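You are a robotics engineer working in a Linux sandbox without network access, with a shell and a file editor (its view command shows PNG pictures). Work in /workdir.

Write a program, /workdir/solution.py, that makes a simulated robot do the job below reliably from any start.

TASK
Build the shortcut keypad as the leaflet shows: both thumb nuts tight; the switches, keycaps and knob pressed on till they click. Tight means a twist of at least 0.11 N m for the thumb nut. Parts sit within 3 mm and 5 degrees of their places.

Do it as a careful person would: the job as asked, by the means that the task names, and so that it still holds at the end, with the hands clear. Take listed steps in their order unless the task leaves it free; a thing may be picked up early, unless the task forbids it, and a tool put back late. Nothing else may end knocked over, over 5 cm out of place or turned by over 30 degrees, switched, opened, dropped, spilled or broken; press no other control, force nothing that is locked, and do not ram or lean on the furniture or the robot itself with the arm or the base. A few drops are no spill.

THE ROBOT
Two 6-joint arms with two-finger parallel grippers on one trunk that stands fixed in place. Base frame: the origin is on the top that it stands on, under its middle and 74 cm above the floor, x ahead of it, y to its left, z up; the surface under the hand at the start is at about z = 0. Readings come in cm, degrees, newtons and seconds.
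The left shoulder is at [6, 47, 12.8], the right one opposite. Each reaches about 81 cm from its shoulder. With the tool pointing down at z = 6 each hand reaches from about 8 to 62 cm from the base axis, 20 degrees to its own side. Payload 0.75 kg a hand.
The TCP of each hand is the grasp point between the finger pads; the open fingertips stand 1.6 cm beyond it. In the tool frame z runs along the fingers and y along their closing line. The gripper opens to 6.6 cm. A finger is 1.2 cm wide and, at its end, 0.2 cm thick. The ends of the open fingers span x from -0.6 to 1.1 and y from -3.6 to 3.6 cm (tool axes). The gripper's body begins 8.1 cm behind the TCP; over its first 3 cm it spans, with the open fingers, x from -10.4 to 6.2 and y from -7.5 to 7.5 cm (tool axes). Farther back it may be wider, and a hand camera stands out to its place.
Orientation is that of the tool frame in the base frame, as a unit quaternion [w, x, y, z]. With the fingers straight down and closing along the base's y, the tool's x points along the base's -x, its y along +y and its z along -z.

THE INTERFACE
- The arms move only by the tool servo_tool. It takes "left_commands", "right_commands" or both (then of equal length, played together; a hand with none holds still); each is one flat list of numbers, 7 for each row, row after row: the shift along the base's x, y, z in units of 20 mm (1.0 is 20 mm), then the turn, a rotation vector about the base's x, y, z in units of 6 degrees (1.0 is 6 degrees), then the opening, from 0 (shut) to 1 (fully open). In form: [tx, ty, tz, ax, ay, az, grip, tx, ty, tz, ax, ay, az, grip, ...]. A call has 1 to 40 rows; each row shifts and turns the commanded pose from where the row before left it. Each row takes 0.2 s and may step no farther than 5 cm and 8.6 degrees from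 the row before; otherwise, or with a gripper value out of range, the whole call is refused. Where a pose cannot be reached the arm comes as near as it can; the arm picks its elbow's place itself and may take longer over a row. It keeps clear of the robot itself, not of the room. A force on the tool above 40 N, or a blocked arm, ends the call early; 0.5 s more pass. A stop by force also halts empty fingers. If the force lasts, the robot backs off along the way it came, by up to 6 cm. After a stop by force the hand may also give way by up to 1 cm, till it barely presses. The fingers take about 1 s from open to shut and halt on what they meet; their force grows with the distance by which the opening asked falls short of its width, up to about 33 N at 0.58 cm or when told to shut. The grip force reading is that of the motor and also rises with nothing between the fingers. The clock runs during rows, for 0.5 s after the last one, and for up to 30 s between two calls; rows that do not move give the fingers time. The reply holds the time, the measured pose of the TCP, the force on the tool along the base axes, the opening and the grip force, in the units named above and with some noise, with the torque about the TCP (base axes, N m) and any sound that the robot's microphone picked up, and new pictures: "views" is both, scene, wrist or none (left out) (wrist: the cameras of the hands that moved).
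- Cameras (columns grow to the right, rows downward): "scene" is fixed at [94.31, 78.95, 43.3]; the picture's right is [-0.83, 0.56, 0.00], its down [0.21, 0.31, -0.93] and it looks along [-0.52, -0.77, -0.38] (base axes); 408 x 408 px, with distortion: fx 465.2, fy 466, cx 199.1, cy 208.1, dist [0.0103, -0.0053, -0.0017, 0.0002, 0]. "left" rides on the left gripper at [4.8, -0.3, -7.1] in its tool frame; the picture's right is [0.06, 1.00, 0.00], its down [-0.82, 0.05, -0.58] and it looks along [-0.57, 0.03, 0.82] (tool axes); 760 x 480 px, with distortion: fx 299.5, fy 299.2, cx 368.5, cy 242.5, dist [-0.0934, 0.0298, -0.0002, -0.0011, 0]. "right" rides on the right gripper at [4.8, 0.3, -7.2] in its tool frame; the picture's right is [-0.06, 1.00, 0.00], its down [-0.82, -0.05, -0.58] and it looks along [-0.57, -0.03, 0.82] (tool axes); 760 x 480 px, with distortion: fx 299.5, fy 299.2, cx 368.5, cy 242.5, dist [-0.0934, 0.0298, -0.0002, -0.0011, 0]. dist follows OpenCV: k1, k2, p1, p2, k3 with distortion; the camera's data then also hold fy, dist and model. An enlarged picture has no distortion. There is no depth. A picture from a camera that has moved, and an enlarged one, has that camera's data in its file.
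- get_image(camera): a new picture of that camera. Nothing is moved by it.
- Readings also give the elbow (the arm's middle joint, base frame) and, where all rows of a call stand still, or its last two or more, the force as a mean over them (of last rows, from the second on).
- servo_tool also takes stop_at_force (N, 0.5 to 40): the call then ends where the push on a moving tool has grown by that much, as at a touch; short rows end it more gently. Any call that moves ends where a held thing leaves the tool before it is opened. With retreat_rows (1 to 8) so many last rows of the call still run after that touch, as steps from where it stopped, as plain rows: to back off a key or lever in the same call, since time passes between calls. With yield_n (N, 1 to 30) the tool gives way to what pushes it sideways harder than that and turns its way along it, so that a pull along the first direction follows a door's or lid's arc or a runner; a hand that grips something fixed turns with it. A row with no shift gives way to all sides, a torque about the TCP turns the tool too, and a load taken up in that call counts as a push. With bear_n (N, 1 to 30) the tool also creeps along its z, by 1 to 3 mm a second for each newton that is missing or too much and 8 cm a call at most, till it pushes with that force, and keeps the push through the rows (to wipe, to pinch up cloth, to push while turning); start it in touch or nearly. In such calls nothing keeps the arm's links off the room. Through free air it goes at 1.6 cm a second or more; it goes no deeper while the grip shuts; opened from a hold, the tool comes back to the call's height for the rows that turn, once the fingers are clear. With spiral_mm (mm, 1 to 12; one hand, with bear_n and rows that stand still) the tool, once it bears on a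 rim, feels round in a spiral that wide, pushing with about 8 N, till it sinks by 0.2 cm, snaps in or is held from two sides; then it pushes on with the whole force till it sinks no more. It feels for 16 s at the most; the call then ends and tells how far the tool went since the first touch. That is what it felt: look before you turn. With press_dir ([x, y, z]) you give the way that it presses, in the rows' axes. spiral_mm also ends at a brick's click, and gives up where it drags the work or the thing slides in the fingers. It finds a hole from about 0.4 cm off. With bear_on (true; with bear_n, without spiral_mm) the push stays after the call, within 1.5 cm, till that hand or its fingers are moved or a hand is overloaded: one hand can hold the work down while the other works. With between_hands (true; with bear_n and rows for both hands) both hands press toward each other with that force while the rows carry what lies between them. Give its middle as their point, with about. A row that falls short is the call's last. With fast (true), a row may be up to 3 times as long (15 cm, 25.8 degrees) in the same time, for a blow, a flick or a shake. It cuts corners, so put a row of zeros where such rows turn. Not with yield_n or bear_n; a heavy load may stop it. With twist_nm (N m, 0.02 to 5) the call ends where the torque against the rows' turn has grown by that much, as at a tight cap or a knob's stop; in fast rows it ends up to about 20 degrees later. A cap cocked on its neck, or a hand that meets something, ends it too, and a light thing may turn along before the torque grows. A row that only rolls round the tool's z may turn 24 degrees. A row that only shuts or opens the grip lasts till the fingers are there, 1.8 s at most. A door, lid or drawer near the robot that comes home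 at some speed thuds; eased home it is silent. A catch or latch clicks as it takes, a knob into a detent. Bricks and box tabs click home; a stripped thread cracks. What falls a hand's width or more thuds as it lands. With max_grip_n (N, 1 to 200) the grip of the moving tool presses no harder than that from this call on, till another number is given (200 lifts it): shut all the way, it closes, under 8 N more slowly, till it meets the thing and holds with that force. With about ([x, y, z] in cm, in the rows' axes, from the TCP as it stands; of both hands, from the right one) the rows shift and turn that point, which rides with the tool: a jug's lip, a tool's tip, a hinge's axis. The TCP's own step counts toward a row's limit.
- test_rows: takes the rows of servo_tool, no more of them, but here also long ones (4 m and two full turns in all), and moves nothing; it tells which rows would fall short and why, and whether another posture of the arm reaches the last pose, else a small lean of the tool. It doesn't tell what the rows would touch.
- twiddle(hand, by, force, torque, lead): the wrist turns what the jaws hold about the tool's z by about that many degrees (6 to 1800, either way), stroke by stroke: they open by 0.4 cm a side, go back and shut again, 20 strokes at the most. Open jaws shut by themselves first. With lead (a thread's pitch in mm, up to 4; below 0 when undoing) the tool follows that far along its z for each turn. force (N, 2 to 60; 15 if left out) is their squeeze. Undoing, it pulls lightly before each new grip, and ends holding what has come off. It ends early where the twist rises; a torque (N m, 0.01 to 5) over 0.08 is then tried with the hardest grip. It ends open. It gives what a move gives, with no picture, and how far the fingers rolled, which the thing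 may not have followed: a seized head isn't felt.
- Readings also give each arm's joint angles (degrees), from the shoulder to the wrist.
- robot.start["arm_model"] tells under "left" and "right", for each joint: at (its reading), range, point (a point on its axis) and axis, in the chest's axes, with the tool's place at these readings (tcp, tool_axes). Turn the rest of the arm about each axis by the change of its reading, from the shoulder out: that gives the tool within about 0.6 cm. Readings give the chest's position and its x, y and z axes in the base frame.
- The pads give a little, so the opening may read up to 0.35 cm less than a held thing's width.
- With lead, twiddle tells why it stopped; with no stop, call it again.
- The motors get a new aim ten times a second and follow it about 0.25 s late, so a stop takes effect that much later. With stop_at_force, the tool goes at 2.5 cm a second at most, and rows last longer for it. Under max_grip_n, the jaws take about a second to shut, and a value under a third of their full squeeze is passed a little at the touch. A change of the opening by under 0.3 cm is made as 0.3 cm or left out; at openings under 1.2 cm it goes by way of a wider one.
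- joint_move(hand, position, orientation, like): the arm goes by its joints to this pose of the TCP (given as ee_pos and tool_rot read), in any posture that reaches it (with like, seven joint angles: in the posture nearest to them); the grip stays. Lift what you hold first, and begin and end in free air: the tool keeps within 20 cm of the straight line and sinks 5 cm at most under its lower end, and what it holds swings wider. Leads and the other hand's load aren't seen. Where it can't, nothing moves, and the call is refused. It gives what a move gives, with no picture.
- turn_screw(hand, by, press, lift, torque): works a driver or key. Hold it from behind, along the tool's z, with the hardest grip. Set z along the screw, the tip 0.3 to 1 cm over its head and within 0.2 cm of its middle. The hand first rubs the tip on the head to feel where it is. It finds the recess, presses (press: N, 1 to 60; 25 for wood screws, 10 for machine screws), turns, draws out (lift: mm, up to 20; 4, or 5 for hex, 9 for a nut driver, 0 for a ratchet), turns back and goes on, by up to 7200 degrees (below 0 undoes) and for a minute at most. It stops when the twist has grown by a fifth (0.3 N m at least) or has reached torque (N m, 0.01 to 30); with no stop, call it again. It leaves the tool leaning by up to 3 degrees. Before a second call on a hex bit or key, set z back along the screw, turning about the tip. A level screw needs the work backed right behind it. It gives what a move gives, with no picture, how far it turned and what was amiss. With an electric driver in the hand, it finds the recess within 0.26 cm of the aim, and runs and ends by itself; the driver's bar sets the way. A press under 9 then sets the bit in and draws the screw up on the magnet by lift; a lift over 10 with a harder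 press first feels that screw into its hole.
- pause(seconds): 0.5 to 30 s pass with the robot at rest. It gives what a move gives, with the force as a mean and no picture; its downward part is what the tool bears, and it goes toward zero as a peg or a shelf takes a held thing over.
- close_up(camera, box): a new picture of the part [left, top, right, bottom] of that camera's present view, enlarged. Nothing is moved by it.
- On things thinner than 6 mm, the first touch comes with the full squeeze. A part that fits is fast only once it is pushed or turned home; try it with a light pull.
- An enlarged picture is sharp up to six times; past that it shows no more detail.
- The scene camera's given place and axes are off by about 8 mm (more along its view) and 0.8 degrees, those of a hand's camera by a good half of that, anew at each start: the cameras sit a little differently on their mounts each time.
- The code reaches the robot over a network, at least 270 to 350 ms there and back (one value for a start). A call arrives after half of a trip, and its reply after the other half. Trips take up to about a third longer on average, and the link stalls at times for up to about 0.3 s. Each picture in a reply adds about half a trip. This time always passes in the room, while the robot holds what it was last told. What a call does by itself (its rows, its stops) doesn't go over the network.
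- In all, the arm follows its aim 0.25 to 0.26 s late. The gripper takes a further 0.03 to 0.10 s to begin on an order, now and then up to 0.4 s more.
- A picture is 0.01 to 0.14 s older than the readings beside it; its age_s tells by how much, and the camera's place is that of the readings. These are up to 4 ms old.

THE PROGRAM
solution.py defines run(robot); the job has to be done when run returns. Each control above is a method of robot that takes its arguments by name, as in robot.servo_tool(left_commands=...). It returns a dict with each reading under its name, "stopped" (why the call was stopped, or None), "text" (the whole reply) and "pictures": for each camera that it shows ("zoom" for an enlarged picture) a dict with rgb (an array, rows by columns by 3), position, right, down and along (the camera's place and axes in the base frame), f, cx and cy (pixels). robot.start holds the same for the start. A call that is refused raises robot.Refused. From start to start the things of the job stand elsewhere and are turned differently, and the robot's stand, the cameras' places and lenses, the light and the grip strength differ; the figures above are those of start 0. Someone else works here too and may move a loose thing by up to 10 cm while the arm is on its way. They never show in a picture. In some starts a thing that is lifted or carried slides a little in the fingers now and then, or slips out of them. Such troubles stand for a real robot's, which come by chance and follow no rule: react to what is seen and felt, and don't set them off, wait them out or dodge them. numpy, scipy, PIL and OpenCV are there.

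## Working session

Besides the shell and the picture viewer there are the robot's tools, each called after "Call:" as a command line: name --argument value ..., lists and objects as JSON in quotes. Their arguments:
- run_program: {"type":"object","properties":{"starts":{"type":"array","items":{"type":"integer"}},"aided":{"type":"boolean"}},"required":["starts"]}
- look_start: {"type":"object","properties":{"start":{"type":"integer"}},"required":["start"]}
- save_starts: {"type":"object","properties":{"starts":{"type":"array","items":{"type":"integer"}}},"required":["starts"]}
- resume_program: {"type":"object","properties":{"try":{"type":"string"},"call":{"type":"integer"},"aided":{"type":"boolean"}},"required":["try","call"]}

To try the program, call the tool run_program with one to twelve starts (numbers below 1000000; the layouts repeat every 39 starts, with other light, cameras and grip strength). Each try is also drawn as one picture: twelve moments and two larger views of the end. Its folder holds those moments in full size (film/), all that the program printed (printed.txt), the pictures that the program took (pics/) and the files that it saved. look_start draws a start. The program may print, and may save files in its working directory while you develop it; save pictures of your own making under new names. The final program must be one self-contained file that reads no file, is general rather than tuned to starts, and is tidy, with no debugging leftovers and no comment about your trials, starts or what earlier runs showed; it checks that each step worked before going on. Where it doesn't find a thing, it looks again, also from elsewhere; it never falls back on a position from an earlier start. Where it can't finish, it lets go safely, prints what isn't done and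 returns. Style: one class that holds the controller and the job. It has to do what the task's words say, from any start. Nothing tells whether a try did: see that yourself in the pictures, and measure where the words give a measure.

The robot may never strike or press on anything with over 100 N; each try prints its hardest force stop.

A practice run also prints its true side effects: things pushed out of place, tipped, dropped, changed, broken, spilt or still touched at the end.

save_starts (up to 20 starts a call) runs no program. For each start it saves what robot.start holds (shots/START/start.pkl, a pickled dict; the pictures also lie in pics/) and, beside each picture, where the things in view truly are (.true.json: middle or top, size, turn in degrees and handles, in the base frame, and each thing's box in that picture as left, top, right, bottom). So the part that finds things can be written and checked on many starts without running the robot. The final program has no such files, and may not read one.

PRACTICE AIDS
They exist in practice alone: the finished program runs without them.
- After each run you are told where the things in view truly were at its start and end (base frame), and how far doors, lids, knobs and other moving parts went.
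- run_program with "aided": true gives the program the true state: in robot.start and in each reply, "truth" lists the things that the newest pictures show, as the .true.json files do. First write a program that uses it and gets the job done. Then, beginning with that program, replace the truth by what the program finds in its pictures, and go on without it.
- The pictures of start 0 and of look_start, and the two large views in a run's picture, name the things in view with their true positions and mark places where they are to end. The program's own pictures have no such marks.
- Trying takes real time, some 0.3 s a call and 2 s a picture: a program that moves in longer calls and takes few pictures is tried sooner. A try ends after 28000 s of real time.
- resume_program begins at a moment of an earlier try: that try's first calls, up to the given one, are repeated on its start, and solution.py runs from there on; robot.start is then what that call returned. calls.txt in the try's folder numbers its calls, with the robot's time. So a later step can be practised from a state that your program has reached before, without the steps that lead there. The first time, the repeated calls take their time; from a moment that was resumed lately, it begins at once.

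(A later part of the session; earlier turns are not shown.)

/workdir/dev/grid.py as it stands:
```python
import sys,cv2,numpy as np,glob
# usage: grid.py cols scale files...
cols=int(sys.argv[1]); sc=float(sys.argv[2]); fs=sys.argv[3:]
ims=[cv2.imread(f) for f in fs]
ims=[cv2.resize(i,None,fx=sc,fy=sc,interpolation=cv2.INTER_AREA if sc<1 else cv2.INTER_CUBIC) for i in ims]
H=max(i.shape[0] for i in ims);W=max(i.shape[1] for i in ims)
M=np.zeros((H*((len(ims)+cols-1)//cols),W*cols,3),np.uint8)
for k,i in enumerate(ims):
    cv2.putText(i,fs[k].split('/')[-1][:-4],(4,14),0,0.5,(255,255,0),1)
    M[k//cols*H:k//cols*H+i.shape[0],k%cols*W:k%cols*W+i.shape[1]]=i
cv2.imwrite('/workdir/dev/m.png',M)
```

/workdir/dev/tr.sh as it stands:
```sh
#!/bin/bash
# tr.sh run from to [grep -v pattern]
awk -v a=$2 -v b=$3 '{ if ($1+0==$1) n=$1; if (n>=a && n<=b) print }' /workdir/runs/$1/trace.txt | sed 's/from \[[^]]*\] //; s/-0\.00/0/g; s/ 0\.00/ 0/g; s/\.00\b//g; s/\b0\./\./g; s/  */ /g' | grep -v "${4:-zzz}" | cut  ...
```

Call:
run_program --starts '[94,92,47,48,49,50,54,56,57,58,60,62]' --aided true

```text
start 94: the program ran to its end; ended at 1837 s after 938 calls; force stops 0; side effects: none; picture: runs/038_start94/film.png
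truly, at the start (base frame, cm): keypad case middle [49.5, -8.0, 1.6], turned 102.0 degrees; brass weight middle [58.7, -34.7, 0.9], turned 100.0 degrees; keypad board middle [52.7, -35.7, 2.0], turned 100.0 degrees; switch plate middle [45.7, -36.9, 1.5], turned 100.0 degrees; thumb nut middle [56.7, 12.0, 1.1], turned 90.0 degrees; thumb nut middle [56.7, 18.5, 1.1], turned 90.0 degrees; key switch middle [50.7, 11.5, 1.2], turned 90.0 degrees; key switch middle [50.7, 16.5, 1.2], turned 90.0 degrees; key switch middle [50.7, 21.5, 1.2], turned 90.0 degrees; key switch middle [50.7, 26.5, 1.2], turned 90.0 degrees; red keycap middle [44.9, 21.5, 1.0], turned 90.0 degrees; yellow keycap middle [44.9, 11.5, 1.0], turned 90.0 degrees; green keycap middle [44.9, 26.5, 1.0], turned 90.0 degrees; blue keycap middle [44.9, 16.5, 1.0], turned 90.0 degrees; volume knob middle [56.7, 25.5, 1.3], turned 90.0 degrees; leaflet middle [23.5, -9.7, 13.3], turned 77.0 degrees
truly, at the end (base frame, cm): keypad case middle [28.5, 21.1, 1.6], turned -14.0 degrees; switch plate middle [28.5, 21.1, 2.0], turned -13.0 degrees; thumb nut middle [20.2, 23.7, 3.0], turned -24.0 degrees; thumb nut middle [37.0, 19.6, 3.0], turned -60.0 degrees; key switch middle [30.3, 20.7, 2.5], turned -14.0 degrees; key switch middle [25.6, 21.8, 2.5], turned -13.0 degrees; red keycap middle [23.3, 22.4, 3.5], turned -13.0 degrees; yellow keycap middle [25.6, 21.8, 3.5], turned -13.0 degrees; green keycap middle [27.9, 21.3, 3.5], turned -14.0 degrees; blue keycap middle [30.3, 20.7, 3.5], turned -104.0 degrees; volume knob middle [33.5, 19.9, 3.3], turned -13.0 degrees; yellow t-shirt middle [32.9, 40.2, 3.1], its own corners (two of the hem, then the upper outer ends) [[29.5, 43.0, 0.2], [35.3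, 41.9, 0.1], [41.5, 43.4, 0.1], [28.1, 36.5, 0.1]], the middle of its top edge [38.5, 38.6, 2.2], 20% lying open; keypad board tray middle [52.0, -35.8, 0.7], turned 100.0 degrees; keypad switch tray middle [51.7, 19.7, 0.6], turned 88.0 degrees; leaflet middle [23.3, -9.7, 13.3], turned 78.0 degrees
DROP blue 816 [40.73 18.72 7.91]
Setback with the blue keycap: the blue keycap slipped out of the fingers.
The keypad is built.
mounted 14 cpu 136

start 92: the program ran to its end; ended at 1819 s after 769 calls; force stops 0; side effects: none; picture: runs/038_start92/film.png
truly, at the start (base frame, cm): keypad case middle [52.4, -2.3, 1.6], turned 86.0 degrees; brass weight middle [57.4, -31.7, 0.9], turned 79.0 degrees; keypad board middle [51.5, -30.6, 2.0], turned 79.0 degrees; switch plate middle [44.4, -29.2, 1.5], turned 79.0 degrees; thumb nut middle [55.6, 16.4, 1.1], turned 86.0 degrees; thumb nut middle [56.1, 22.9, 1.1], turned 86.0 degrees; key switch middle [49.6, 16.3, 1.2], turned 86.0 degrees; key switch middle [50.0, 21.3, 1.2], turned 86.0 degrees; key switch middle [50.3, 26.3, 1.2], turned 86.0 degrees; key switch middle [50.7, 31.3, 1.2], turned 86.0 degrees; red keycap middle [44.5, 26.7, 1.0], turned 86.0 degrees; yellow keycap middle [43.8, 16.8, 1.0], turned 86.0 degrees; green keycap middle [44.9, 31.7, 1.0], turned 86.0 degrees; blue keycap middle [44.2, 21.8, 1.0], turned 86.0 degrees; volume knob middle [56.6, 29.9, 1.3], turned 86.0 degrees; leaflet middle [21.2, 0.3, 13.3], turned 80.0 degrees
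truly, at the end (base frame, cm): 
DROP yellow 597 [34.65 25.55 7.80]
Setback with the yellow keycap: the yellow keycap slipped out of the fingers.
Setback with the yellow keycap: the yellow keycap is not where it seemed to be.
Setback with the yellow keycap: no loose yellow keycap is to be seen.
Setback with the yellow keycap: the yellow keycap is not where it seemed to be.
Setback with the yellow keycap: the yellow keycap is not where it seemed to be.
Setback with the yellow keycap: no loose yellow keycap is to be seen.
Setback with the yellow keycap: the yellow keycap is not where it seemed to be.
Setback with the yellow keycap: no loose yellow keycap is to be seen.
Setback with the yellow keycap: the yellow keycap is not where it seemed to be.
Setback with the yellow keycap: no loose yellow keycap is to be seen.
Setback with the yellow keycap: the yellow keycap is not where it seemed to be.
Setback with the yellow keycap: the yellow keycap is not where it seemed to be.
Stopped, as the yellow keycap could not be mounted. Not mounted: yellow keycap, green keycap, blue keycap, knob.
mounted 10 cpu 286

start 47: the program ran to its end; ended at 2379 s after 1142 calls; force stops 0; side effects: none; picture: runs/038_start47/film.png
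truly, at the start (base frame, cm): keypad case middle [46.3, -6.3, 1.6], turned 95.0 degrees; brass weight middle [54.2, -38.0, 0.9], turned 73.0 degrees; keypad board middle [48.4, -36.3, 2.0], turned 73.0 degrees; switch plate middle [41.6, -34.2, 1.5], turned 73.0 degrees; thumb nut middle [53.6, 11.7, 1.1], turned 82.0 degrees; thumb nut middle [54.5, 18.2, 1.1], turned 82.0 degrees; key switch middle [47.6, 12.0, 1.2], turned 82.0 degrees; key switch middle [48.3, 17.0, 1.2], turned 82.0 degrees; key switch middle [49.0, 22.0, 1.2], turned 82.0 degrees; key switch middle [49.6, 26.9, 1.2], turned 82.0 degrees; red keycap middle [43.2, 22.7, 1.0], turned 82.0 degrees; yellow keycap middle [41.9, 12.8, 1.0], turned 82.0 degrees; green keycap middle [43.9, 27.7, 1.0], turned 82.0 degrees; blue keycap middle [42.5, 17.8, 1.0], turned 82.0 degrees; volume knob middle [55.5, 25.1, 1.3], turned 82.0 degrees; leaflet middle [17.3, -7.0, 13.3], turned 90.0 degrees
truly, at the end (base frame, cm): keypad case middle [32.5, 2.7, 1.6], turned 91.0 degrees; switch plate middle [32.6, 2.7, 2.0], turned 91.0 degrees; thumb nut middle [32.2, -5.9, 3.0], turned 55.0 degrees; thumb nut middle [31.9, 11.3, 3.0], turned 75.0 degrees; key switch middle [32.6, 4.5, 2.5], turned -89.0 degrees; red keycap middle [32.7, -2.7, 3.5], turned 92.0 degrees; yellow keycap middle [32.6, -0.3, 3.5], turned 90.0 degrees; green keycap middle [32.6, 2.1, 3.5], turned 91.0 degrees; blue keycap middle [32.6, 4.5, 3.5], turned 92.0 degrees; volume knob middle [32.5, 7.8, 3.3], turned -139.0 degrees; keypad board tray middle [47.6, -36.0, 0.7], turned 73.0 degrees; yellow t-shirt middle [27.9, 40.2, 3.1], its own corners (two of the hem, then the upper outer ends) [[24.5, 43.0, 0.2], [30.3, 41.9, 0.1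], [36.5, 43.4, 0.1], [23.1, 36.5, 0.1]], the middle of its top edge [33.5, 38.6, 2.2], 20% lying open; keypad switch tray middle [49.4, 19.4, 0.6], turned 82.0 degrees; folded yellow t-shirt middle [44.2, 64.7, 3.5], turned 91.0 degrees; folded yellow t-shirt middle [43.2, 64.3, 1.4], turned 89.0 degrees; shirt tray middle [44.5, 64.2, 0.6], turned 90.0 degrees
Setback with the key switch: the key switch is not where it was expected.
DROP switch 502 [38.51 5.57 7.95]
Setback with the key switch: the key switch slipped out of the fingers.
Setback with the key switch: the fingers missed the key switch.
Setback with the key switch: the fingers missed the key switch.
Setback with the key switch: the fingers do not get down beside the key switch.
Setback with the key switch: the key switch is not where it seemed to be.
Setback with the key switch: the key switch is not where it seemed to be.
Setback with the key switch: the key switch is not where it was expected.
Setback with the key switch: the key switch is not where it was expected.
Setback with the key switch: the fingers do not get down beside the key switch.
Setback with the key switch: the key switch is not where it seemed to be.
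DROP knob 968 [38.99 11.44 7.91]
Setback with the knob: the knob slipped out of the fingers.
Setback with the knob: the knob does not go onto its seat.
The keypad is built.
mounted 14 cpu 262

start 48: the program ran to its end; ended at 61 s after 22 calls; force stops 0; side effects: none; picture: runs/038_start48/film.png
truly, at the start (base frame, cm): keypad case middle [51.6, -6.3, 1.6], turned 111.0 degrees; brass weight middle [55.7, -34.2, 0.9], turned 88.0 degrees; keypad board middle [49.7, -34.0, 2.0], turned 88.0 degrees; switch plate middle [42.5, -33.8, 1.5], turned 88.0 degrees; thumb nut middle [56.7, 12.0, 1.1], turned 90.0 degrees; thumb nut middle [56.7, 18.5, 1.1], turned 90.0 degrees; key switch middle [50.7, 11.5, 1.2], turned 90.0 degrees; key switch middle [50.7, 16.5, 1.2], turned 90.0 degrees; key switch middle [50.7, 21.5, 1.2], turned 90.0 degrees; key switch middle [50.7, 26.5, 1.2], turned 90.0 degrees; red keycap middle [44.9, 21.5, 1.0], turned 90.0 degrees; yellow keycap middle [44.9, 11.5, 1.0], turned 90.0 degrees; green keycap middle [44.9, 26.5, 1.0], turned 90.0 degrees; blue keycap middle [44.9, 16.5, 1.0], turned 90.0 degrees; volume knob middle [56.7, 25.5, 1.3], turned 90.0 degrees; leaflet middle [19.0, -9.2, 13.3], turned 97.0 degrees
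truly, at the end (base frame, cm): keypad case middle [51.6, -6.3, 1.6], turned 111.0 degrees; brass weight middle [55.7, -34.2, 0.9], turned 88.0 degrees; keypad board middle [49.7, -34.0, 2.0], turned 88.0 degrees; switch plate middle [42.5, -33.8, 1.5], turned 88.0 degrees; thumb nut middle [56.7, 12.0, 1.1], turned 90.0 degrees; thumb nut middle [56.7, 18.5, 1.1], turned 90.0 degrees; key switch middle [50.7, 11.5, 1.2], turned 90.0 degrees; key switch middle [50.7, 16.5, 1.2], turned 90.0 degrees; key switch middle [50.7, 21.5, 1.2], turned 90.0 degrees; key switch middle [50.7, 26.5, 1.2], turned 90.0 degrees; red keycap middle [44.9, 21.5, 1.0], turned 90.0 degrees; yellow keycap middle [44.9, 11.5, 1.0], turned 90.0 degrees; green keycap middle [44.9, 26.5, 1.0], turned 90.0 degrees; blue keycap middle [44.9, 16.5, 1.0], turned 90.0 degrees; volume knob middle [56.7, 25.5, 1.3], turned 90.0 degrees; yellow t-shirt middle [32.9, 40.2, 3.1], its own corners (two of the hem, then the upper outer ends) [[29.5, 43.0, 0.2], [35.3, 41.9, 0.1], [41.5, 43.4, 0.1], [28.1, 36.5, 0.1]], the middle of its top edge [38.5, 38.6, 2.2], 20% lying open
Stopped, as the leaflet is nowhere to be seen. Not mounted: brass weight, board, switch plate, thumb nut, thumb nut, key switch, key switch, key switch, key switch, red keycap, yellow keycap, green keycap, blue keycap, knob.
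mounted 0 cpu 12

start 49: the program ran to its end; ended at 1845 s after 954 calls; force stops 0; side effects: none; picture: runs/038_start49/film.png
truly, at the start (base frame, cm): keypad case middle [50.6, 8.6, 1.6], turned 99.0 degrees; brass weight middle [56.4, -18.3, 0.9], turned 104.0 degrees; keypad board middle [50.6, -19.8, 2.0], turned 104.0 degrees; switch plate middle [43.6, -21.6, 1.5], turned 104.0 degrees; thumb nut middle [57.8, 26.3, 1.1], turned 84.0 degrees; thumb nut middle [58.5, 32.7, 1.1], turned 84.0 degrees; key switch middle [51.7, 26.4, 1.2], turned 84.0 degrees; key switch middle [52.3, 31.4, 1.2], turned 84.0 degrees; key switch middle [52.8, 36.4, 1.2], turned 84.0 degrees; key switch middle [53.3, 41.3, 1.2], turned 84.0 degrees; red keycap middle [47.0, 37.0, 1.0], turned 84.0 degrees; yellow keycap middle [46.0, 27.0, 1.0], turned 84.0 degrees; green keycap middle [47.6, 42.0, 1.0], turned 84.0 degrees; blue keycap middle [46.5, 32.0, 1.0], turned 84.0 degrees; volume knob middle [59.2, 39.7, 1.3], turned 84.0 degrees; leaflet middle [21.4, 6.9, 13.3], turned 85.0 degrees
truly, at the end (base frame, cm): keypad case middle [36.7, 8.1, 1.6], turned 84.0 degrees; switch plate middle [36.6, 8.1, 2.0], turned 84.0 degrees; thumb nut middle [37.0, 16.7, 3.0], turned 68.0 degrees; thumb nut middle [35.3, -0.4, 3.0], turned -88.0 degrees; key switch middle [36.8, 9.9, 2.5], turned 84.0 degrees; red keycap middle [36.1, 2.7, 3.5], turned 175.0 degrees; yellow keycap middle [36.4, 5.1, 3.5], turned 84.0 degrees; green keycap middle [36.6, 7.5, 3.5], turned -6.0 degrees; blue keycap middle [36.8, 9.9, 3.5], turned 84.0 degrees; volume knob middle [37.2, 13.2, 3.3], turned 85.0 degrees; keypad switch tray middle [53.5, 33.7, 0.6],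 turned 84.0 degrees; keypad board tray middle [49.8, -20.0, 0.7], turned 104.0 degrees; leaflet middle [21.4, 6.9, 13.3], turned 85.0 degrees
DROP nut 141 [49.09 23.67 7.66]
Setback with the thumb nut: the thumb nut slipped out of the fingers.
Setback with the thumb nut: the fingers do not get down beside the thumb nut.
Setback with the thumb nut: the thumb nut is not where it seemed to be.
DROP red 706 [38.34 11.27 7.78]
Setback with the red keycap: the red keycap slipped out of the fingers.
DROP green 813 [44.59 31.56 7.63]
Setback with the green keycap: the green keycap slipped out of the fingers.
The keypad is built.
mounted 14 cpu 117

start 50: the program ran to its end; ended at 50 s after 12 calls; force stops 0; side effects: none; picture: runs/038_start50/film.png
truly, at the start (base frame, cm): keypad case middle [52.1, -7.6, 1.6], turned 98.0 degrees; brass weight middle [59.4, -35.0, 0.9], turned 79.0 degrees; keypad board middle [53.4, -33.9, 2.0], turned 79.0 degrees; switch plate middle [46.4, -32.6, 1.5], turned 79.0 degrees; thumb nut middle [58.7, 11.8, 1.1], turned 88.0 degrees; thumb nut middle [59.0, 18.3, 1.1], turned 88.0 degrees; key switch middle [52.7, 11.5, 1.2], turned 88.0 degrees; key switch middle [52.9, 16.5, 1.2], turned 88.0 degrees; key switch middle [53.1, 21.5, 1.2], turned 88.0 degrees; key switch middle [53.2, 26.5, 1.2], turned 88.0 degrees; red keycap middle [47.3, 21.7, 1.0], turned 88.0 degrees; yellow keycap middle [46.9, 11.7, 1.0], turned 88.0 degrees; green keycap middle [47.4, 26.7, 1.0], turned 88.0 degrees; blue keycap middle [47.1, 16.7, 1.0], turned 88.0 degrees; volume knob middle [59.2, 25.3, 1.3], turned 88.0 degrees; leaflet middle [22.3, -5.5, 13.3], turned 97.0 degrees
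truly, at the end (base frame, cm): keypad case middle [52.1, -7.6, 1.6], turned 98.0 degrees; brass weight middle [59.4, -35.0, 0.9], turned 79.0 degrees; keypad board middle [53.4, -33.9, 2.0], turned 79.0 degrees; switch plate middle [46.4, -32.6, 1.5], turned 79.0 degrees; thumb nut middle [58.7, 11.8, 1.1], turned 88.0 degrees; thumb nut middle [59.0, 18.3, 1.1], turned 88.0 degrees; key switch middle [52.7, 11.5, 1.2], turned 88.0 degrees; key switch middle [52.9, 16.5, 1.2], turned 88.0 degrees; key switch middle [53.1, 21.5, 1.2], turned 88.0 degrees; key switch middle [53.2, 26.5, 1.2], turned 88.0 degrees; red keycap middle [47.3, 21.7, 1.0], turned 88.0 degrees; yellow keycap middle [46.9, 11.7, 1.0], turned 88.0 degrees; green keycap middle [47.4, 26.7, 1.0], turned 88.0 degrees; blue keycap middle [47.1, 16.7, 1.0], turned 88.0 degrees; volume knob middle [59.2, 25.3, 1.3], turned 88.0 degrees; yellow t-shirt middle [32.9, 40.2, 3.1], its own corners (two of the hem, then the upper outer ends) [[29.5, 43.0, 0.2], [35.3, 41.9, 0.1], [41.5, 43.4, 0.1], [28.1, 36.5, 0.1]], the middle of its top edge [38.5, 38.6, 2.2], 20% lying open
Stopped, as the tray is nowhere to be seen. Not mounted: brass weight, board, switch plate, thumb nut, thumb nut, key switch, key switch, key switch, key switch, red keycap, yellow keycap, green keycap, blue keycap, knob.
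mounted 0 cpu 11

start 54: the program ran to its end; ended at 1680 s after 864 calls; force stops 0; side effects: none; picture: runs/038_start54/film.png
truly, at the start (base frame, cm): keypad case middle [48.8, 3.8, 1.6], turned 87.0 degrees; brass weight middle [59.6, -21.6, 0.9], turned 103.0 degrees; keypad board middle [53.7, -23.0, 2.0], turned 103.0 degrees; switch plate middle [46.7, -24.7, 1.5], turned 103.0 degrees; thumb nut middle [60.0, 22.8, 1.1], turned 97.0 degrees; thumb nut middle [59.2, 29.2, 1.1], turned 97.0 degrees; key switch middle [54.1, 21.5, 1.2], turned 97.0 degrees; key switch middle [53.5, 26.5, 1.2], turned 97.0 degrees; key switch middle [52.9, 31.5, 1.2], turned 97.0 degrees; key switch middle [52.3, 36.4, 1.2], turned 97.0 degrees; red keycap middle [47.1, 30.8, 1.0], turned 97.0 degrees; yellow keycap middle [48.3, 20.8, 1.0], turned 97.0 degrees; green keycap middle [46.5, 35.7, 1.0], turned 97.0 degrees; blue keycap middle [47.7, 25.8, 1.0], turned 97.0 degrees; volume knob middle [58.3, 36.2, 1.3], turned 97.0 degrees; leaflet middle [20.9, 4.2, 13.3], turned 94.0 degrees
truly, at the end (base frame, cm): keypad case middle [37.3, 5.4, 1.6], turned 92.0 degrees; switch plate middle [37.4, 5.4, 2.0], turned 92.0 degrees; thumb nut middle [37.2, -3.2, 3.0], turned 76.0 degrees; thumb nut middle [36.5, 13.9, 3.0], turned 81.0 degrees; key switch middle [37.5, 2.4, 2.5], turned 91.0 degrees; key switch middle [37.6, 0.0, 2.5], turned 92.0 degrees; key switch middle [37.3, 7.2, 2.5], turned 92.0 degrees; red keycap middle [37.6, 0.0, 3.5], turned -88.0 degrees; yellow keycap middle [37.5, 2.4, 3.5], turned 92.0 degrees; green keycap middle [37.4, 4.8, 3.5], turned -178.0 degrees; blue keycap middle [37.3, 7.2, 3.5], turned 92.0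 degrees; volume knob middle [37.2, 10.5, 3.3], turned 92.0 degrees; keypad switch tray middle [53.6, 29.0, 0.6], turned 96.0 degrees; keypad board tray middle [53.0, -23.2, 0.7], turned 103.0 degrees; leaflet middle [20.9, 4.2, 13.3], turned 94.0 degrees
Setback with the brass weight: the fingers do not get down beside the brass weight.
DROP red 618 [40.34 10.05 7.91]
Setback with the red keycap: the red keycap slipped out of the fingers.
DROP green 729 [43.42 23.88 7.80]
Setback with the green keycap: the green keycap slipped out of the fingers.
The keypad is built.
mounted 14 cpu 86

start 56: the program ran to its end; ended at 2140 s after 1097 calls; force stops 0; side effects: none; picture: runs/038_start56/film.png
truly, at the start (base frame, cm): keypad case middle [50.8, 2.8, 1.6], turned 97.0 degrees; brass weight middle [57.2, -23.0, 0.9], turned 92.0 degrees; keypad board middle [51.2, -23.3, 2.0], turned 92.0 degrees; switch plate middle [44.0, -23.6, 1.5], turned 92.0 degrees; thumb nut middle [56.3, 21.9, 1.1], turned 94.0 degrees; thumb nut middle [55.9, 28.4, 1.1], turned 94.0 degrees; key switch middle [50.4, 21.0, 1.2], turned 94.0 degrees; key switch middle [50.0, 26.0, 1.2], turned 94.0 degrees; key switch middle [49.7, 31.0, 1.2], turned 94.0 degrees; key switch middle [49.4, 36.0, 1.2], turned 94.0 degrees; red keycap middle [43.9, 30.6, 1.0], turned 94.0 degrees; yellow keycap middle [44.6, 20.6, 1.0], turned 94.0 degrees; green keycap middle [43.6, 35.6, 1.0], turned 94.0 degrees; blue keycap middle [44.3, 25.6, 1.0], turned 94.0 degrees; volume knob middle [55.4, 35.4, 1.3], turned 94.0 degrees; leaflet middle [21.5, 5.2, 13.3], turned 89.0 degrees
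truly, at the end (base frame, cm): keypad case middle [39.0, 6.5, 1.6], turned 85.0 degrees; switch plate middle [39.0, 6.5, 2.0], turned 85.0 degrees; thumb nut middle [37.7, -2.0, 3.0], turned 74.0 degrees; thumb nut middle [39.3, 15.2, 3.0], turned 72.0 degrees; key switch middle [39.2, 8.3, 2.5], turned 85.0 degrees; red keycap middle [38.5, 1.1, 3.5], turned 85.0 degrees; yellow keycap middle [38.7, 3.5, 3.5], turned 84.0 degrees; green keycap middle [38.9, 5.9, 3.5], turned 85.0 degrees; blue keycap middle [39.2, 8.3, 3.5], turned 85.0 degrees; volume knob middle [39.4, 11.6, 3.3], turned 84.0 degrees; keypad switch tray middle [51.1, 29.6, 0.6], turned 91.0 degrees; yellow t-shirt middle [32.9, 50.2, 3.0], its own corners (two of the hem, then the upper outer ends) [[29.5, 53.0, 0.2], [35.3, 51.9, 0.1], [41.5, 53.4, 0.1], [28.1, 46.5, 0.1]], the middle of its top edge [38.5, 48.3, 2.0], 20% lying open; keypad board tray middle [50.4, -23.3, 0.7], turned 92.0 degrees; leaflet middle [21.5, 5.2, 13.3], turned 89.0 degrees
Setback with the thumb nut: the thumb nut does not go onto its seat.
Setback with the thumb nut: the case is not where it was expected.
Setback with the thumb nut: the thumb nut is not where it seemed to be.
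Setback with the thumb nut: the thumb nut is not where it seemed to be.
Setback with the thumb nut: the thumb nut is not where it seemed to be.
Setback with the knob: the knob does not go onto its seat.
Setback with the knob: the knob does not go onto its seat.
The keypad is built.
mounted 14 cpu 131

start 57: the program ran to its end; ended at 2007 s after 937 calls; force stops 0; side effects: none; picture: runs/038_start57/film.png
truly, at the start (base frame, cm): keypad case middle [50.0, 2.8, 1.6], turned 82.0 degrees; brass weight middle [58.6, -24.7, 0.9], turned 81.0 degrees; keypad board middle [52.7, -23.8, 2.0], turned 81.0 degrees; switch plate middle [45.6, -22.6, 1.5], turned 81.0 degrees; thumb nut middle [59.3, 22.9, 1.1], turned 99.0 degrees; thumb nut middle [58.3, 29.3, 1.1], turned 99.0 degrees; key switch middle [53.4, 21.5, 1.2], turned 99.0 degrees; key switch middle [52.7, 26.4, 1.2], turned 99.0 degrees; key switch middle [51.9, 31.4, 1.2], turned 99.0 degrees; key switch middle [51.2, 36.3, 1.2], turned 99.0 degrees; red keycap middle [46.2, 30.5, 1.0], turned 99.0 degrees; yellow keycap middle [47.7, 20.6, 1.0], turned 99.0 degrees; green keycap middle [45.4, 35.4, 1.0], turned 99.0 degrees; blue keycap middle [46.9, 25.5, 1.0], turned 99.0 degrees; volume knob middle [57.3, 36.2, 1.3], turned 99.0 degrees; leaflet middle [18.3, 0.9, 13.3], turned 95.0 degrees
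truly, at the end (base frame, cm): keypad case middle [38.5, 5.2, 1.6], turned 96.0 degrees; switch plate middle [38.6, 5.2, 2.0], turned 96.0 degrees; thumb nut middle [39.0, -3.5, 3.0], turned 83.0 degrees; thumb nut middle [37.1, 13.7, 3.0], turned 79.0 degrees; key switch middle [38.4, 7.0, 2.5], turned 6.0 degrees; key switch middle [39.2, -0.2, 2.5], turned 6.0 degrees; key switch middle [38.9, 2.2, 2.5], turned 96.0 degrees; key switch middle [38.7, 4.6, 2.5], turned 96.0 degrees; red keycap middle [39.2, -0.2, 3.5], turned 97.0 degrees; yellow keycap middle [38.9, 2.2, 3.5], turned 96.0 degrees; green keycap middle [38.7, 4.6, 3.5], turned -84.0 degrees; blue keycap middle [38.4, 7.0, 3.5], turned 6.0 degrees; volume knob middle [38.0, 10.3, 3.3], turned 96.0 degrees; keypad switch tray middle [53.2, 28.9, 0.6], turned 99.0 degrees; keypad board tray middle [51.9, -23.6, 0.7], turned 81.0 degrees; leaflet middle [18.3, 0.9, 13.3], turned 95.0 degrees
Setback with the key switch: the key switch is not where it was expected.
DROP red 574 [43.32 20.63 7.83]
Setback with the red keycap: the red keycap slipped out of the fingers.
DROP green 715 [41.19 13.76 7.91]
Setback with the green keycap: the green keycap slipped out of the fingers.
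DROP blue 812 [41.94 15.18 7.95]
Setback with the blue keycap: the blue keycap slipped out of the fingers.
The keypad is built.
mounted 14 cpu 151

start 58: the program ran to its end; ended at 1017 s after 450 calls; force stops 0; side effects: none; picture: runs/038_start58/film.png
truly, at the start (base frame, cm): keypad case middle [51.7, -7.3, 1.6], turned 75.0 degrees; brass weight middle [59.8, -35.3, 0.9], turned 77.0 degrees; keypad board middle [54.0, -34.0, 2.0], turned 77.0 degrees; switch plate middle [47.0, -32.3, 1.5], turned 77.0 degrees; thumb nut middle [57.1, 11.9, 1.1], turned 92.0 degrees; thumb nut middle [56.8, 18.4, 1.1], turned 92.0 degrees; key switch middle [51.1, 11.2, 1.2], turned 92.0 degrees; key switch middle [50.9, 16.2, 1.2], turned 92.0 degrees; key switch middle [50.7, 21.2, 1.2], turned 92.0 degrees; key switch middle [50.4, 26.2, 1.2], turned 92.0 degrees; red keycap middle [44.9, 20.9, 1.0], turned 92.0 degrees; yellow keycap middle [45.3, 10.9, 1.0], turned 92.0 degrees; green keycap middle [44.7, 25.9, 1.0], turned 92.0 degrees; blue keycap middle [45.1, 15.9, 1.0], turned 92.0 degrees; volume knob middle [56.5, 25.4, 1.3], turned 92.0 degrees; leaflet middle [21.4, -8.7, 13.3], turned 86.0 degrees
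truly, at the end (base frame, cm): keypad case middle [36.9, -5.2, 1.6], turned 86.0 degrees; keypad board middle [36.9, -5.2, 2.3], turned 86.0 degrees; switch plate middle [37.0, -5.3, 2.0], turned 86.0 degrees; thumb nut middle [37.0, 3.4, 3.0], turned 55.0 degrees; thumb nut middle [43.2, 9.5, 1.1], turned 79.0 degrees; key switch middle [51.1, 11.2, 1.2], turned 92.0 degrees; key switch middle [50.9, 16.2, 1.2], turned 92.0 degrees; key switch middle [50.7, 21.2, 1.2], turned 92.0 degrees; key switch middle [50.4, 26.2, 1.2], turned 92.0 degrees; red keycap middle [44.9, 20.9, 1.0], turned 92.0 degrees; yellow keycap middle [45.3, 10.9, 1.0], turned 92.0 degrees; green keycap middle [44.7, 25.9, 1.0], turned 92.0 degrees; blue keycap middle [45.1, 15.9, 1.0], turned 92.0 degrees; volume knob middle [56.5, 25.4, 1.3], turned 92.0 degrees; yellow t-shirt middle [32.9, 40.2, 3.1], its own corners (two of the hem, then the upper outer ends) [[29.5, 43.0, 0.2], [35.3, 41.9, 0.1], [41.5, 43.4, 0.1], [28.1, 36.5, 0.1]], the middle of its top edge [38.5, 38.6, 2.2], 20% lying open; keypad board tray middle [53.2, -33.8, 0.7], turned 77.0 degrees
DROP nut 143 [43.14 9.78 7.70]
Setback with the thumb nut: the thumb nut slipped out of the fingers.
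Setback with the thumb nut: the thumb nut is not where it seemed to be.
Setback with the thumb nut: the thumb nut is not where it seemed to be.
Setback with the thumb nut: the thumb nut is not where it seemed to be.
Setback with the thumb nut: the thumb nut is not where it seemed to be.
Setback with the thumb nut: the thumb nut is not where it seemed to be.
Setback with the thumb nut: the thumb nut is not where it seemed to be.
Setback with the thumb nut: the thumb nut is not where it seemed to be.
Setback with the thumb nut: no loose thumb nut is to be seen.
Setback with the thumb nut: the thumb nut is not where it seemed to be.
Setback with the thumb nut: the thumb nut is not where it seemed to be.
Setback with the thumb nut: the thumb nut is not where it seemed to be.
Setback with the thumb nut: the thumb nut is not where it seemed to be.
Setback with the thumb nut: the thumb nut is not where it seemed to be.
Stopped, as the thumb nut could not be mounted. Not mounted: thumb nut, key switch, key switch, key switch, key switch, red keycap, yellow keycap, green keycap, blue keycap, knob.
mounted 4 cpu 122

start 60: the program ran to its end; ended at 1769 s after 885 calls; force stops 0; side effects: none; picture: runs/038_start60/film.png
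truly, at the start (base frame, cm): keypad case middle [47.1, -6.5, 1.6], turned 112.0 degrees; brass weight middle [51.2, -32.5, 0.9], turned 96.0 degrees; keypad board middle [45.2, -33.2, 2.0], turned 96.0 degrees; switch plate middle [38.1, -34.0, 1.5], turned 96.0 degrees; thumb nut middle [53.3, 11.6, 1.1], turned 87.0 degrees; thumb nut middle [53.6, 18.0, 1.1], turned 87.0 degrees; key switch middle [47.2, 11.4, 1.2], turned 87.0 degrees; key switch middle [47.5, 16.4, 1.2], turned 87.0 degrees; key switch middle [47.8, 21.4, 1.2], turned 87.0 degrees; key switch middle [48.1, 26.4, 1.2], turned 87.0 degrees; red keycap middle [42.0, 21.7, 1.0], turned 87.0 degrees; yellow keycap middle [41.5, 11.7, 1.0], turned 87.0 degrees; green keycap middle [42.3, 26.7, 1.0], turned 87.0 degrees; blue keycap middle [41.7, 16.7, 1.0], turned 87.0 degrees; volume knob middle [54.0, 25.0, 1.3], turned 87.0 degrees; leaflet middle [16.6, -9.0, 13.3], turned 88.0 degrees
truly, at the end (base frame, cm): keypad case middle [31.7, 1.5, 1.6], turned 88.0 degrees; switch plate middle [31.7, 1.4, 2.0], turned 88.0 degrees; thumb nut middle [31.0, -7.1, 3.0], turned 73.0 degrees; thumb nut middle [31.5, 10.1, 3.0], turned 66.0 degrees; key switch middle [31.7, 3.2, 2.5], turned 89.0 degrees; red keycap middle [31.5, -4.0, 3.5], turned 88.0 degrees; yellow keycap middle [31.6, -1.6, 3.5], turned 89.0 degrees; green keycap middle [31.7, 0.8, 3.5], turned 88.0 degrees; blue keycap middle [31.7, 3.2, 3.5], turned 88.0 degrees; volume knob middle [31.8, 6.6, 3.3], turned 88.0 degrees; keypad board tray middle [44.5, -33.3, 0.7], turned 96.0 degrees; yellow t-shirt middle [27.9, 40.2, 3.1], its own corners (two of the hem, then the upper outer ends) [[24.5, 43.0, 0.2], [30.3, 41.9, 0.1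], [36.5, 43.4, 0.1], [23.1, 36.5, 0.1]], the middle of its top edge [33.5, 38.6, 2.2], 20% lying open; keypad switch tray middle [50.6, 26.3, 0.6], turned 78.0 degrees; leaflet middle [16.6, -9.0, 13.3], turned 88.0 degrees
Setback with the thumb nut: the thumb nut does not go onto its seat.
Setback with the thumb nut: the case is not where it was expected.
Setback with the thumb nut: the left hand was stopped (stopped in row 7 (left hand): the held thing left the tool; the commanded pose is now the measured one).
DROP red 669 [32.95 1.50 7.69]
Setback with the red keycap: the red keycap slipped out of the fingers.
The keypad is built.
mounted 14 cpu 105

start 62: the program ran to its end; ended at 1643 s after 857 calls; force stops 0; side effects: none; picture: runs/038_start62/film.png
truly, at the start (base frame, cm): keypad case middle [48.8, -7.3, 1.6], turned 93.0 degrees; brass weight middle [59.6, -34.8, 0.9], turned 82.0 degrees; keypad board middle [53.6, -34.0, 2.0], turned 82.0 degrees; switch plate middle [46.5, -33.0, 1.5], turned 82.0 degrees; thumb nut middle [56.5, 13.0, 1.1], turned 96.0 degrees; thumb nut middle [55.8, 19.5, 1.1], turned 96.0 degrees; key switch middle [50.6, 11.9, 1.2], turned 96.0 degrees; key switch middle [50.0, 16.8, 1.2], turned 96.0 degrees; key switch middle [49.5, 21.8, 1.2], turned 96.0 degrees; key switch middle [48.9, 26.8, 1.2], turned 96.0 degrees; red keycap middle [43.7, 21.2, 1.0], turned 96.0 degrees; yellow keycap middle [44.8, 11.2, 1.0], turned 96.0 degrees; green keycap middle [43.1, 26.1, 1.0], turned 96.0 degrees; blue keycap middle [44.3, 16.2, 1.0], turned 96.0 degrees; volume knob middle [55.0, 26.5, 1.3], turned 96.0 degrees; leaflet middle [18.6, -7.1, 13.3], turned 95.0 degrees
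truly, at the end (base frame, cm): keypad case middle [34.7, 3.1, 1.6], turned 94.0 degrees; switch plate middle [34.7, 3.1, 2.0], turned 94.0 degrees; thumb nut middle [34.9, -5.5, 3.0], turned 80.0 degrees; thumb nut middle [33.6, 11.6, 3.0], turned 62.0 degrees; key switch middle [34.8, 2.5, 2.5], turned 94.0 degrees; key switch middle [34.9, 0.1, 2.5], turned 94.0 degrees; key switch middle [35.1, -2.3, 2.5], turned 94.0 degrees; key switch middle [34.6, 4.9, 2.5], turned 94.0 degrees; red keycap middle [35.1, -2.3, 3.5], turned 94.0 degrees; yellow keycap middle [34.9, 0.1, 3.5], turned 94.0 degrees; green keycap middle [34.8, 2.5, 3.5], turned 94.0 degrees; blue keycap middle [34.6, 4.9, 3.5], turned 94.0 degrees; volume knob middle [34.3, 8.2, 3.3], turned 94.0 degrees; yellow t-shirt middle [32.9, 40.2, 3.1], its own corners (two of the hem, then the upper outer ends) [[29.5, 43.0, 0.2], [35.3, 41.9, 0.1], [41.5, 43.4, 0.1], [28.1, 36.5, 0.1]], the middle of its top edge [38.5, 38.6, 2.2], 20% lying open; keypad board tray middle [52.9, -33.9, 0.7], turned 82.0 degrees; keypad switch tray middle [50.6, 19.4, 0.6], turned 96.0 degrees
DROP nut 135 [45.10 16.54 7.75]
Setback with the thumb nut: the thumb nut slipped out of the fingers.
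Setback with the thumb nut: the fingers do not get down beside the thumb nut.
Setback with the thumb nut: the fingers do not get down beside the thumb nut.
The keypad is built.
mounted 14 cpu 88
```

```bash
cd /workdir; W=190 dev/tr.sh 038_start48 0 30; echo; W=190 dev/tr.sh 038_start50 0 30
```

```text
 0 .0 survey
 1 8.1 > mv l [42.33 36 16.60 0 0 0] err [-.27 .12 -.07 -.57 .57 .11] F [-2.2, .3, -2.4] sp 14.5
 2 12.8 > mv r [52 -28.86 16.39 20 0 -90] err [-.18 -.20 -.38 -1.04 .63 -.30] F [-1.6, -.1, -.9] sp 6.9
 3 12.8 . fit tray [48.46 -32.65 .10 3.48 .11 82.53] share .90 n 150 true [48.9, -34.0, .7] 88.0 0 d [-.44 1.35]
 3 12.8 . fit tray [36.19 -30.95 -.05 .80 .57 82.96] share .49 n 72 true [48.9, -34.0, .7] 88.0 0 d [-12.71 3.05]
 3 12.8 . fit tray [50.21 -19.11 .82 2.63 .33 82.85] share .41 n 50 true [48.9, -34.0, .7] 88.0 0 d [1.31 14.89]
 3 12.8 . fit tray [62.29 -34.32 -.34 .89 .39 82.46] share .52 n 78 true [48.9, -34.0, .7] 88.0 0 d [13.39 -.32]
 3 12.8 . fit tray [37.11 -23.51 .56 1.37 2.16 82.97] share .34 n 37 true [48.9, -34.0, .7] 88.0 0 d [-11.79 10.49]
 3 12.8 . fit tray [48.46 -32.65 .10 3.48 .11 82.53] share .90 n 150 true [48.9, -34.0, .7] 88.0 0 d [-.44 1.35]
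 3 12.8 . level [48.49 -33.61 0 0 0 82.53] twist [-3.28 1.17 0] lift -.34
 3 12.8 find_large right tray .. [52 -31 0 0 0 90] -90 -> [48.49 -33.61 0 0 0 82.53]
 3 12.8 square_up right
 4 18.6 > mv r [38.78 -34.17 15.67 15.48 .39 -90.41] err [.03 -.02 .29 -.17 -.17 .06] F [-.4, .3, -1.8] sp 18.9
 5 18.6 . fit tray [49.01 -35.06 -.01 -.29 .04 81.81] share .96 n 129 true [48.9, -34.0, .7] 88.0 0 d [.11 -1.06]
 5 18.6 . level [49.02 -34.98 0 0 0 81.81] twist [-3.03 1.03 0] lift -.33
 6 24.2 > mv r [42.33 -36 16.60 0 0 0] err [-.07 .01 .20 .86 1.42 .37] F [-1.4, -.9, -2.1] sp 14.5
 7 28.8 > mv l [53 18.86 16.39 -20 0 90] err [.01 .09 -.54 1.86 .89 -.07] F [-.6, .2, .2] sp 3.1
 8 28.8 . fit tray [50.71 18.88 .29 -1.75 2.92 89.39] share .99 n 156 true [51.5, 19.0, .6] 90.0 0 d [-.79 -.12]
 8 28.8 . fit tray [50.45 9.08 .67 -1.66 .44 89.50] share .66 n 86 true [51.5, 19.0, .6] 90.0 0 d [-1.05 -9.92]
 8 28.8 . fit tray [43.84 18.79 .56 .16 2.90 89.36] share .37 n 64 true [51.5, 19.0, .6] 90.0 0 d [-7.66 -.21]
 8 28.8 . fit tray [56.19 18.61 .07 -.26 1.96 88.80] share .43 n 62 true [51.5, 19.0, .6] 90.0 0 d [4.69 -.39]
 8 28.8 . fit tray [50.71 18.88 .29 -1.75 2.91 89.39] share .99 n 156 true [51.5, 19.0, .6] 90.0 0 d [-.79 -.12]
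 8 28.8 . level [51.50 19.35 0 0 0 89.39] twist [2.99 -1.61 0] lift -.20
 8 28.8 find_large left tray .. [53 21 0 0 0 90] 90 -> [51.50 19.35 0 0 0 89.39]
 8 28.8 square_up left
 9 33.8 > mv l [40.99 26.12 15.65 -16.39 -1.94 89.63] err [.20 -.01 -.49 .41 .76 .17] F [4.9, -1.3, -1.4] sp 15.3
 10 33.8 . fit tray [51.59 18.96 .05 -.31 -.12 90.10] share 1 n 112 true [51.5, 19.0, .6] 90.0 0 d [.09 -.04]
 10 33.8 . level [51.56 19.04 0 0 0 90.10] twist [3.20 -1.35 -.01] lift -.19
 11 39.9 > mv l [37.04 17 18.26 0 28 0] err [-.09 .04 .15 -.04 .13 .14] F [-4.5, 4.1, -2.2] sp 3.9
 12 39.9 . fit tray [51.48 19.53 .46 .13 -.20 90.31] share .95 n 138 true [51.5, 19.0, .6] 90.0 0 d [-.02 .53]
 12 39.9 . level [51.42 19.49 0 0 0 90.31] twist [2.97 -1.30 .98] lift -.60
 12 39.9 . fit leaflet [23.26 30.22 -.01 -.05 -.01 97.78] share .48 n 48 true [19.0, -9.2, 13.3] 97.0 0 d [-2.46 17.30]
 12 39.9 . fit leaflet [26.35 7.55 0 -.07 0 97.77] share .73 n 44 true [19.0, -9.2, 13.3] 97.0 0 d [.63 -5.36]
 12 39.9 . fit leaflet [26.90 3.47 -.01 -.02 -.03 97.77] share .69 n 37 true [19.0, -9.2, 13.3] 97.0 0 d [1.17 -9.44]
 13 44.6 > mv l [37.04 27 18.26 0 28 0] err [.04 -.08 -.11 .03 .15 .12] F [2.6, -2.1, .0] sp 8.6
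 14 44.6 . fit tray [51.42 19.35 -.08 -.13 .31 90.87] share .97 n 116 true [51.5, 19.0, .6] 90.0 0 d [-.08 .35]
 14 44.6 . level [51.52 19.39 0 0 0 90.87] twist [3.24 -1.49 .98] lift -.57
 14 44.6 . fit leaflet [21.09 26.02 0 0 0 105.16] share .06 n 4 true [19.0, -9.2, 13.3] 97.0 0 d [-1.73 12.43]
 14 44.6 . fit leaflet [22.48 35.09 0 -.04 -.01 98.41] share .38 n 33 true [19.0, -9.2, 13.3] 97.0 0 d [-3 22.10]
 14 44.6 . fit leaflet [25.79 12.69 0 -.05 0 98.40] share .96 n 48 true [19.0, -9.2, 13.3] 97.0 0 d [.31 -.29]
 15 48.6 > mv l [43.04 17 14.26 0 28 0] err [-.02 -.10 -.29 -.20 .12 0] F [11.0, -6.3, 2.3] sp .8
 16 48.6 . fit tray [51.61 19.50 .02 .05 -.12 90.14] share .99 n 144 true [51.5, 19.0, .6] 90.0 0 d [.11 .50]
 16 48.6 . level [51.58 19.49 0 0 0 90.14] twist [3.13 -1.43 .98] lift -.57
 16 48.6 . fit leaflet [32.82 28.88 0 0 0 69.91] share .11 n 5 true [19.0, -9.2, 13.3] 97.0 0 d [-2.45 21.67]
 ! 17 servo_tool 50.9 None {'left hand out of reach, approached as far as the arm can': 'row 3 (row 3: joint 5 at its end (1 is at the shoulder); short by .6 cm and .0 degrees)'}
 17 50.9 > mv l [34.04 20 18.26 0 28 0] err [8.88 -3.06 -2.21 -.26 .38 0] F [8.5, -5.4, 4.5] sp 7.7
 18 50.9 . fit tray [51.56 19.59 .01 .09 .02 89.87] share .98 n 140 true [51.5, 19.0, .6] 90.0 0 d [.06 .59]
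 18 50.9 . level [51.57 19.56 0 0 0 89.87] twist [3.07 -1.50 .98] lift -.58
 18 50.9 . fit leaflet [25.71 11.97 0 .09 .01 97.39] share 1 n 36 true [19.0, -9.2, 13.3] 97.0 0 d [-.16 -.89]
 18 50.9 . fit leaflet [26.60 5.11 0 -.09 -.01 97.53] share .97 n 32 true [19.0, -9.2, 13.3] 97.0 0 d [.79 -7.78]
 18 50.9 . fit leaflet [24.03 24.91 .01 .09 .01 97.38] share 1 n 36 true [19.0, -9.2, 13.3] 97.0 0 d [-1.85 12.05]
 18 50.9 . fit leaflet [24.76 19.13 -.01 -.09 -.01 97.53] share 1 n 36 true [19.0, -9.2, 13.3] 97.0 0 d [-1.05 6.25]
 18 50.9 . fit leaflet [23.16 31.21 -.01 -.09 -.01 97.56] share .94 n 33 true [19.0, -9.2, 13.3] 97.0 0 d [-2.64 18.32]
 19 55.1 > mv l [43.04 27 16.26 0 28 0] err [.09 -.10 .29 -.34 -.41 .13] F [6.9, -2.1, .9] sp 4.5
 20 55.1 . fit tray [51.53 19.34 -.09 -.06 .15 90.58] share 1 n 142 true [51.5, 19.0, .6] 90.0 0 d [.03 .34]
 20 55.1 . level [51.57 19.36 0 0 0 90.58] twist [3.19 -1.60 .98] lift -.51
 20 55.1 . fit leaflet [48.72 31.13 0 .07 -.05 98.50] share .11 n 10 true [19.0, -9.2, 13.3] 97.0 0 d [23.28 18.14]
 20 55.1 recover
 21 58.0 > mv l [43.13 26.90 16.62 -.33 27.44 .06] err [0 0 .03 0 0 0] F [6.4, -2.0, .4] sp 4.4
Stopped, as the leaflet is nowhere to be seen. Not mounted: brass weight, board, switch plate, thumb nut, thumb nut, key switch, key switch, key switch, key switch, red keycap, yellow keycap
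 22 60.8 > mv l [42.33 36 16.60 0 0 0] err [-.01 .03 .40 -.26 -.27 -.41] F [2.2, .0, -1.0] sp 14.5
== state 22 end t 60.8
mounted 0 cpu 12

 0 .0 survey
 1 7.4 > mv l [42.33 36 16.60 0 0 0] err [-.19 .03 .03 -.23 .57 0] F [1.6, -1.2, .8] sp 14.5
 2 12.1 > mv r [40 -5.86 16.39 20 0 -90] err [-.02 -.26 -.36 -2.02 .34 -.52] F [-.7, -1.0, -1.1] sp 6.1
 3 12.1 . fit tray [23.05 -15.77 -.10 .45 .48 98.48] share .42 n 50 
 3 12.1 . fit tray [21.85 -7.38 .37 .87 1.71 98.31] share .46 n 60 
 3 12.1 . fit tray [20.33 2.71 -.21 .58 -1.65 98.54] share .63 n 44 
 3 12.1 . fit tray [23.68 -19.85 -.08 .07 .25 98.61] share .49 n 35 
 4 17.9 > mv r [38.77 -6.24 16.39 16.38 11.47 -55] err [-.10 .03 -.23 .16 .56 .11] F [5.5, 5.9, 3.2] sp 3.8
 5 17.9 . fit tray [21.99 -8 -.42 1.16 -2.15 98.13] share .55 n 56 
 5 17.9 . fit tray [21.05 -1.90 .12 -.32 .13 98.38] share .43 n 49 
 5 17.9 . fit tray [41.49 -30.72 .32 -.17 .04 79.94] share .52 n 36 
 5 17.9 . fit tray [22.63 -12.24 -.22 .76 -1.93 98.23] share .39 n 42 
 7 30.3 > mv r [42.01 -7.27 16.39 6.84 -18.79 -160] err [-.14 .03 -.88 -2.39 .52 .18] F [-.9, -1.4, -4.1] sp 5.9
 8 30.3 . fit tray [19.26 -12.05 -.01 -.11 -.19 79.33] share .35 n 36 
 8 30.3 . fit tray [53.03 9.16 .04 .14 .14 90.28] share .31 n 31 
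 8 30.3 . fit tray [21.89 -8.74 .11 .26 -.86 99.23] share .34 n 40 
 8 30.3 . fit tray [22.96 -15.54 .05 -.09 -.78 99.37] share .36 n 51 
 9 41.3 > mv r [33.29 -5.56 16.39 6.84 18.79 -20] err [.06 -.03 .22 .34 .41 -.39] F [1.6, 1.3, 1.1] sp 3.0
 10 41.3 . fit tray [20.78 -1.81 -.11 -.14 .18 98.17] share .52 n 64 
 10 41.3 . fit tray [21.59 -7.44 .15 .53 -.59 98.18] share .44 n 52 
 10 41.3 . fit tray [41.24 -30.13 .21 -1.94 -.21 76.85] share .35 n 20 
 10 41.3 recover
 11 45.1 > mv r [33.35 -5.59 16.61 7.30 19.16 -20.36] err [-.01 .01 -.01 0 0 0] F [3.6, 4.6, 1.6] sp 3.0
Stopped, as the tray is nowhere to be seen. Not mounted: brass weight, board, switch plate, thumb nut, thumb nut, key switch, key switch, key switch, key switch, red keycap, yellow keycap, g
 12 49.6 > mv r [42.33 -36 16.60 0 0 0] err [.13 -.07 .55 .11 0 .46] F [4.7, 2.5, 3.2] sp 14.5
== state 12 end t 49.6
mounted 0 cpu 11
```

```bash
cd /workdir/dev; python3 grid.py 3 0.6 $(ls ../runs/038_start48/v*.jpg | tail -5) $(ls ../runs/038_start50/v*.jpg)
```

```text
(no output)
```

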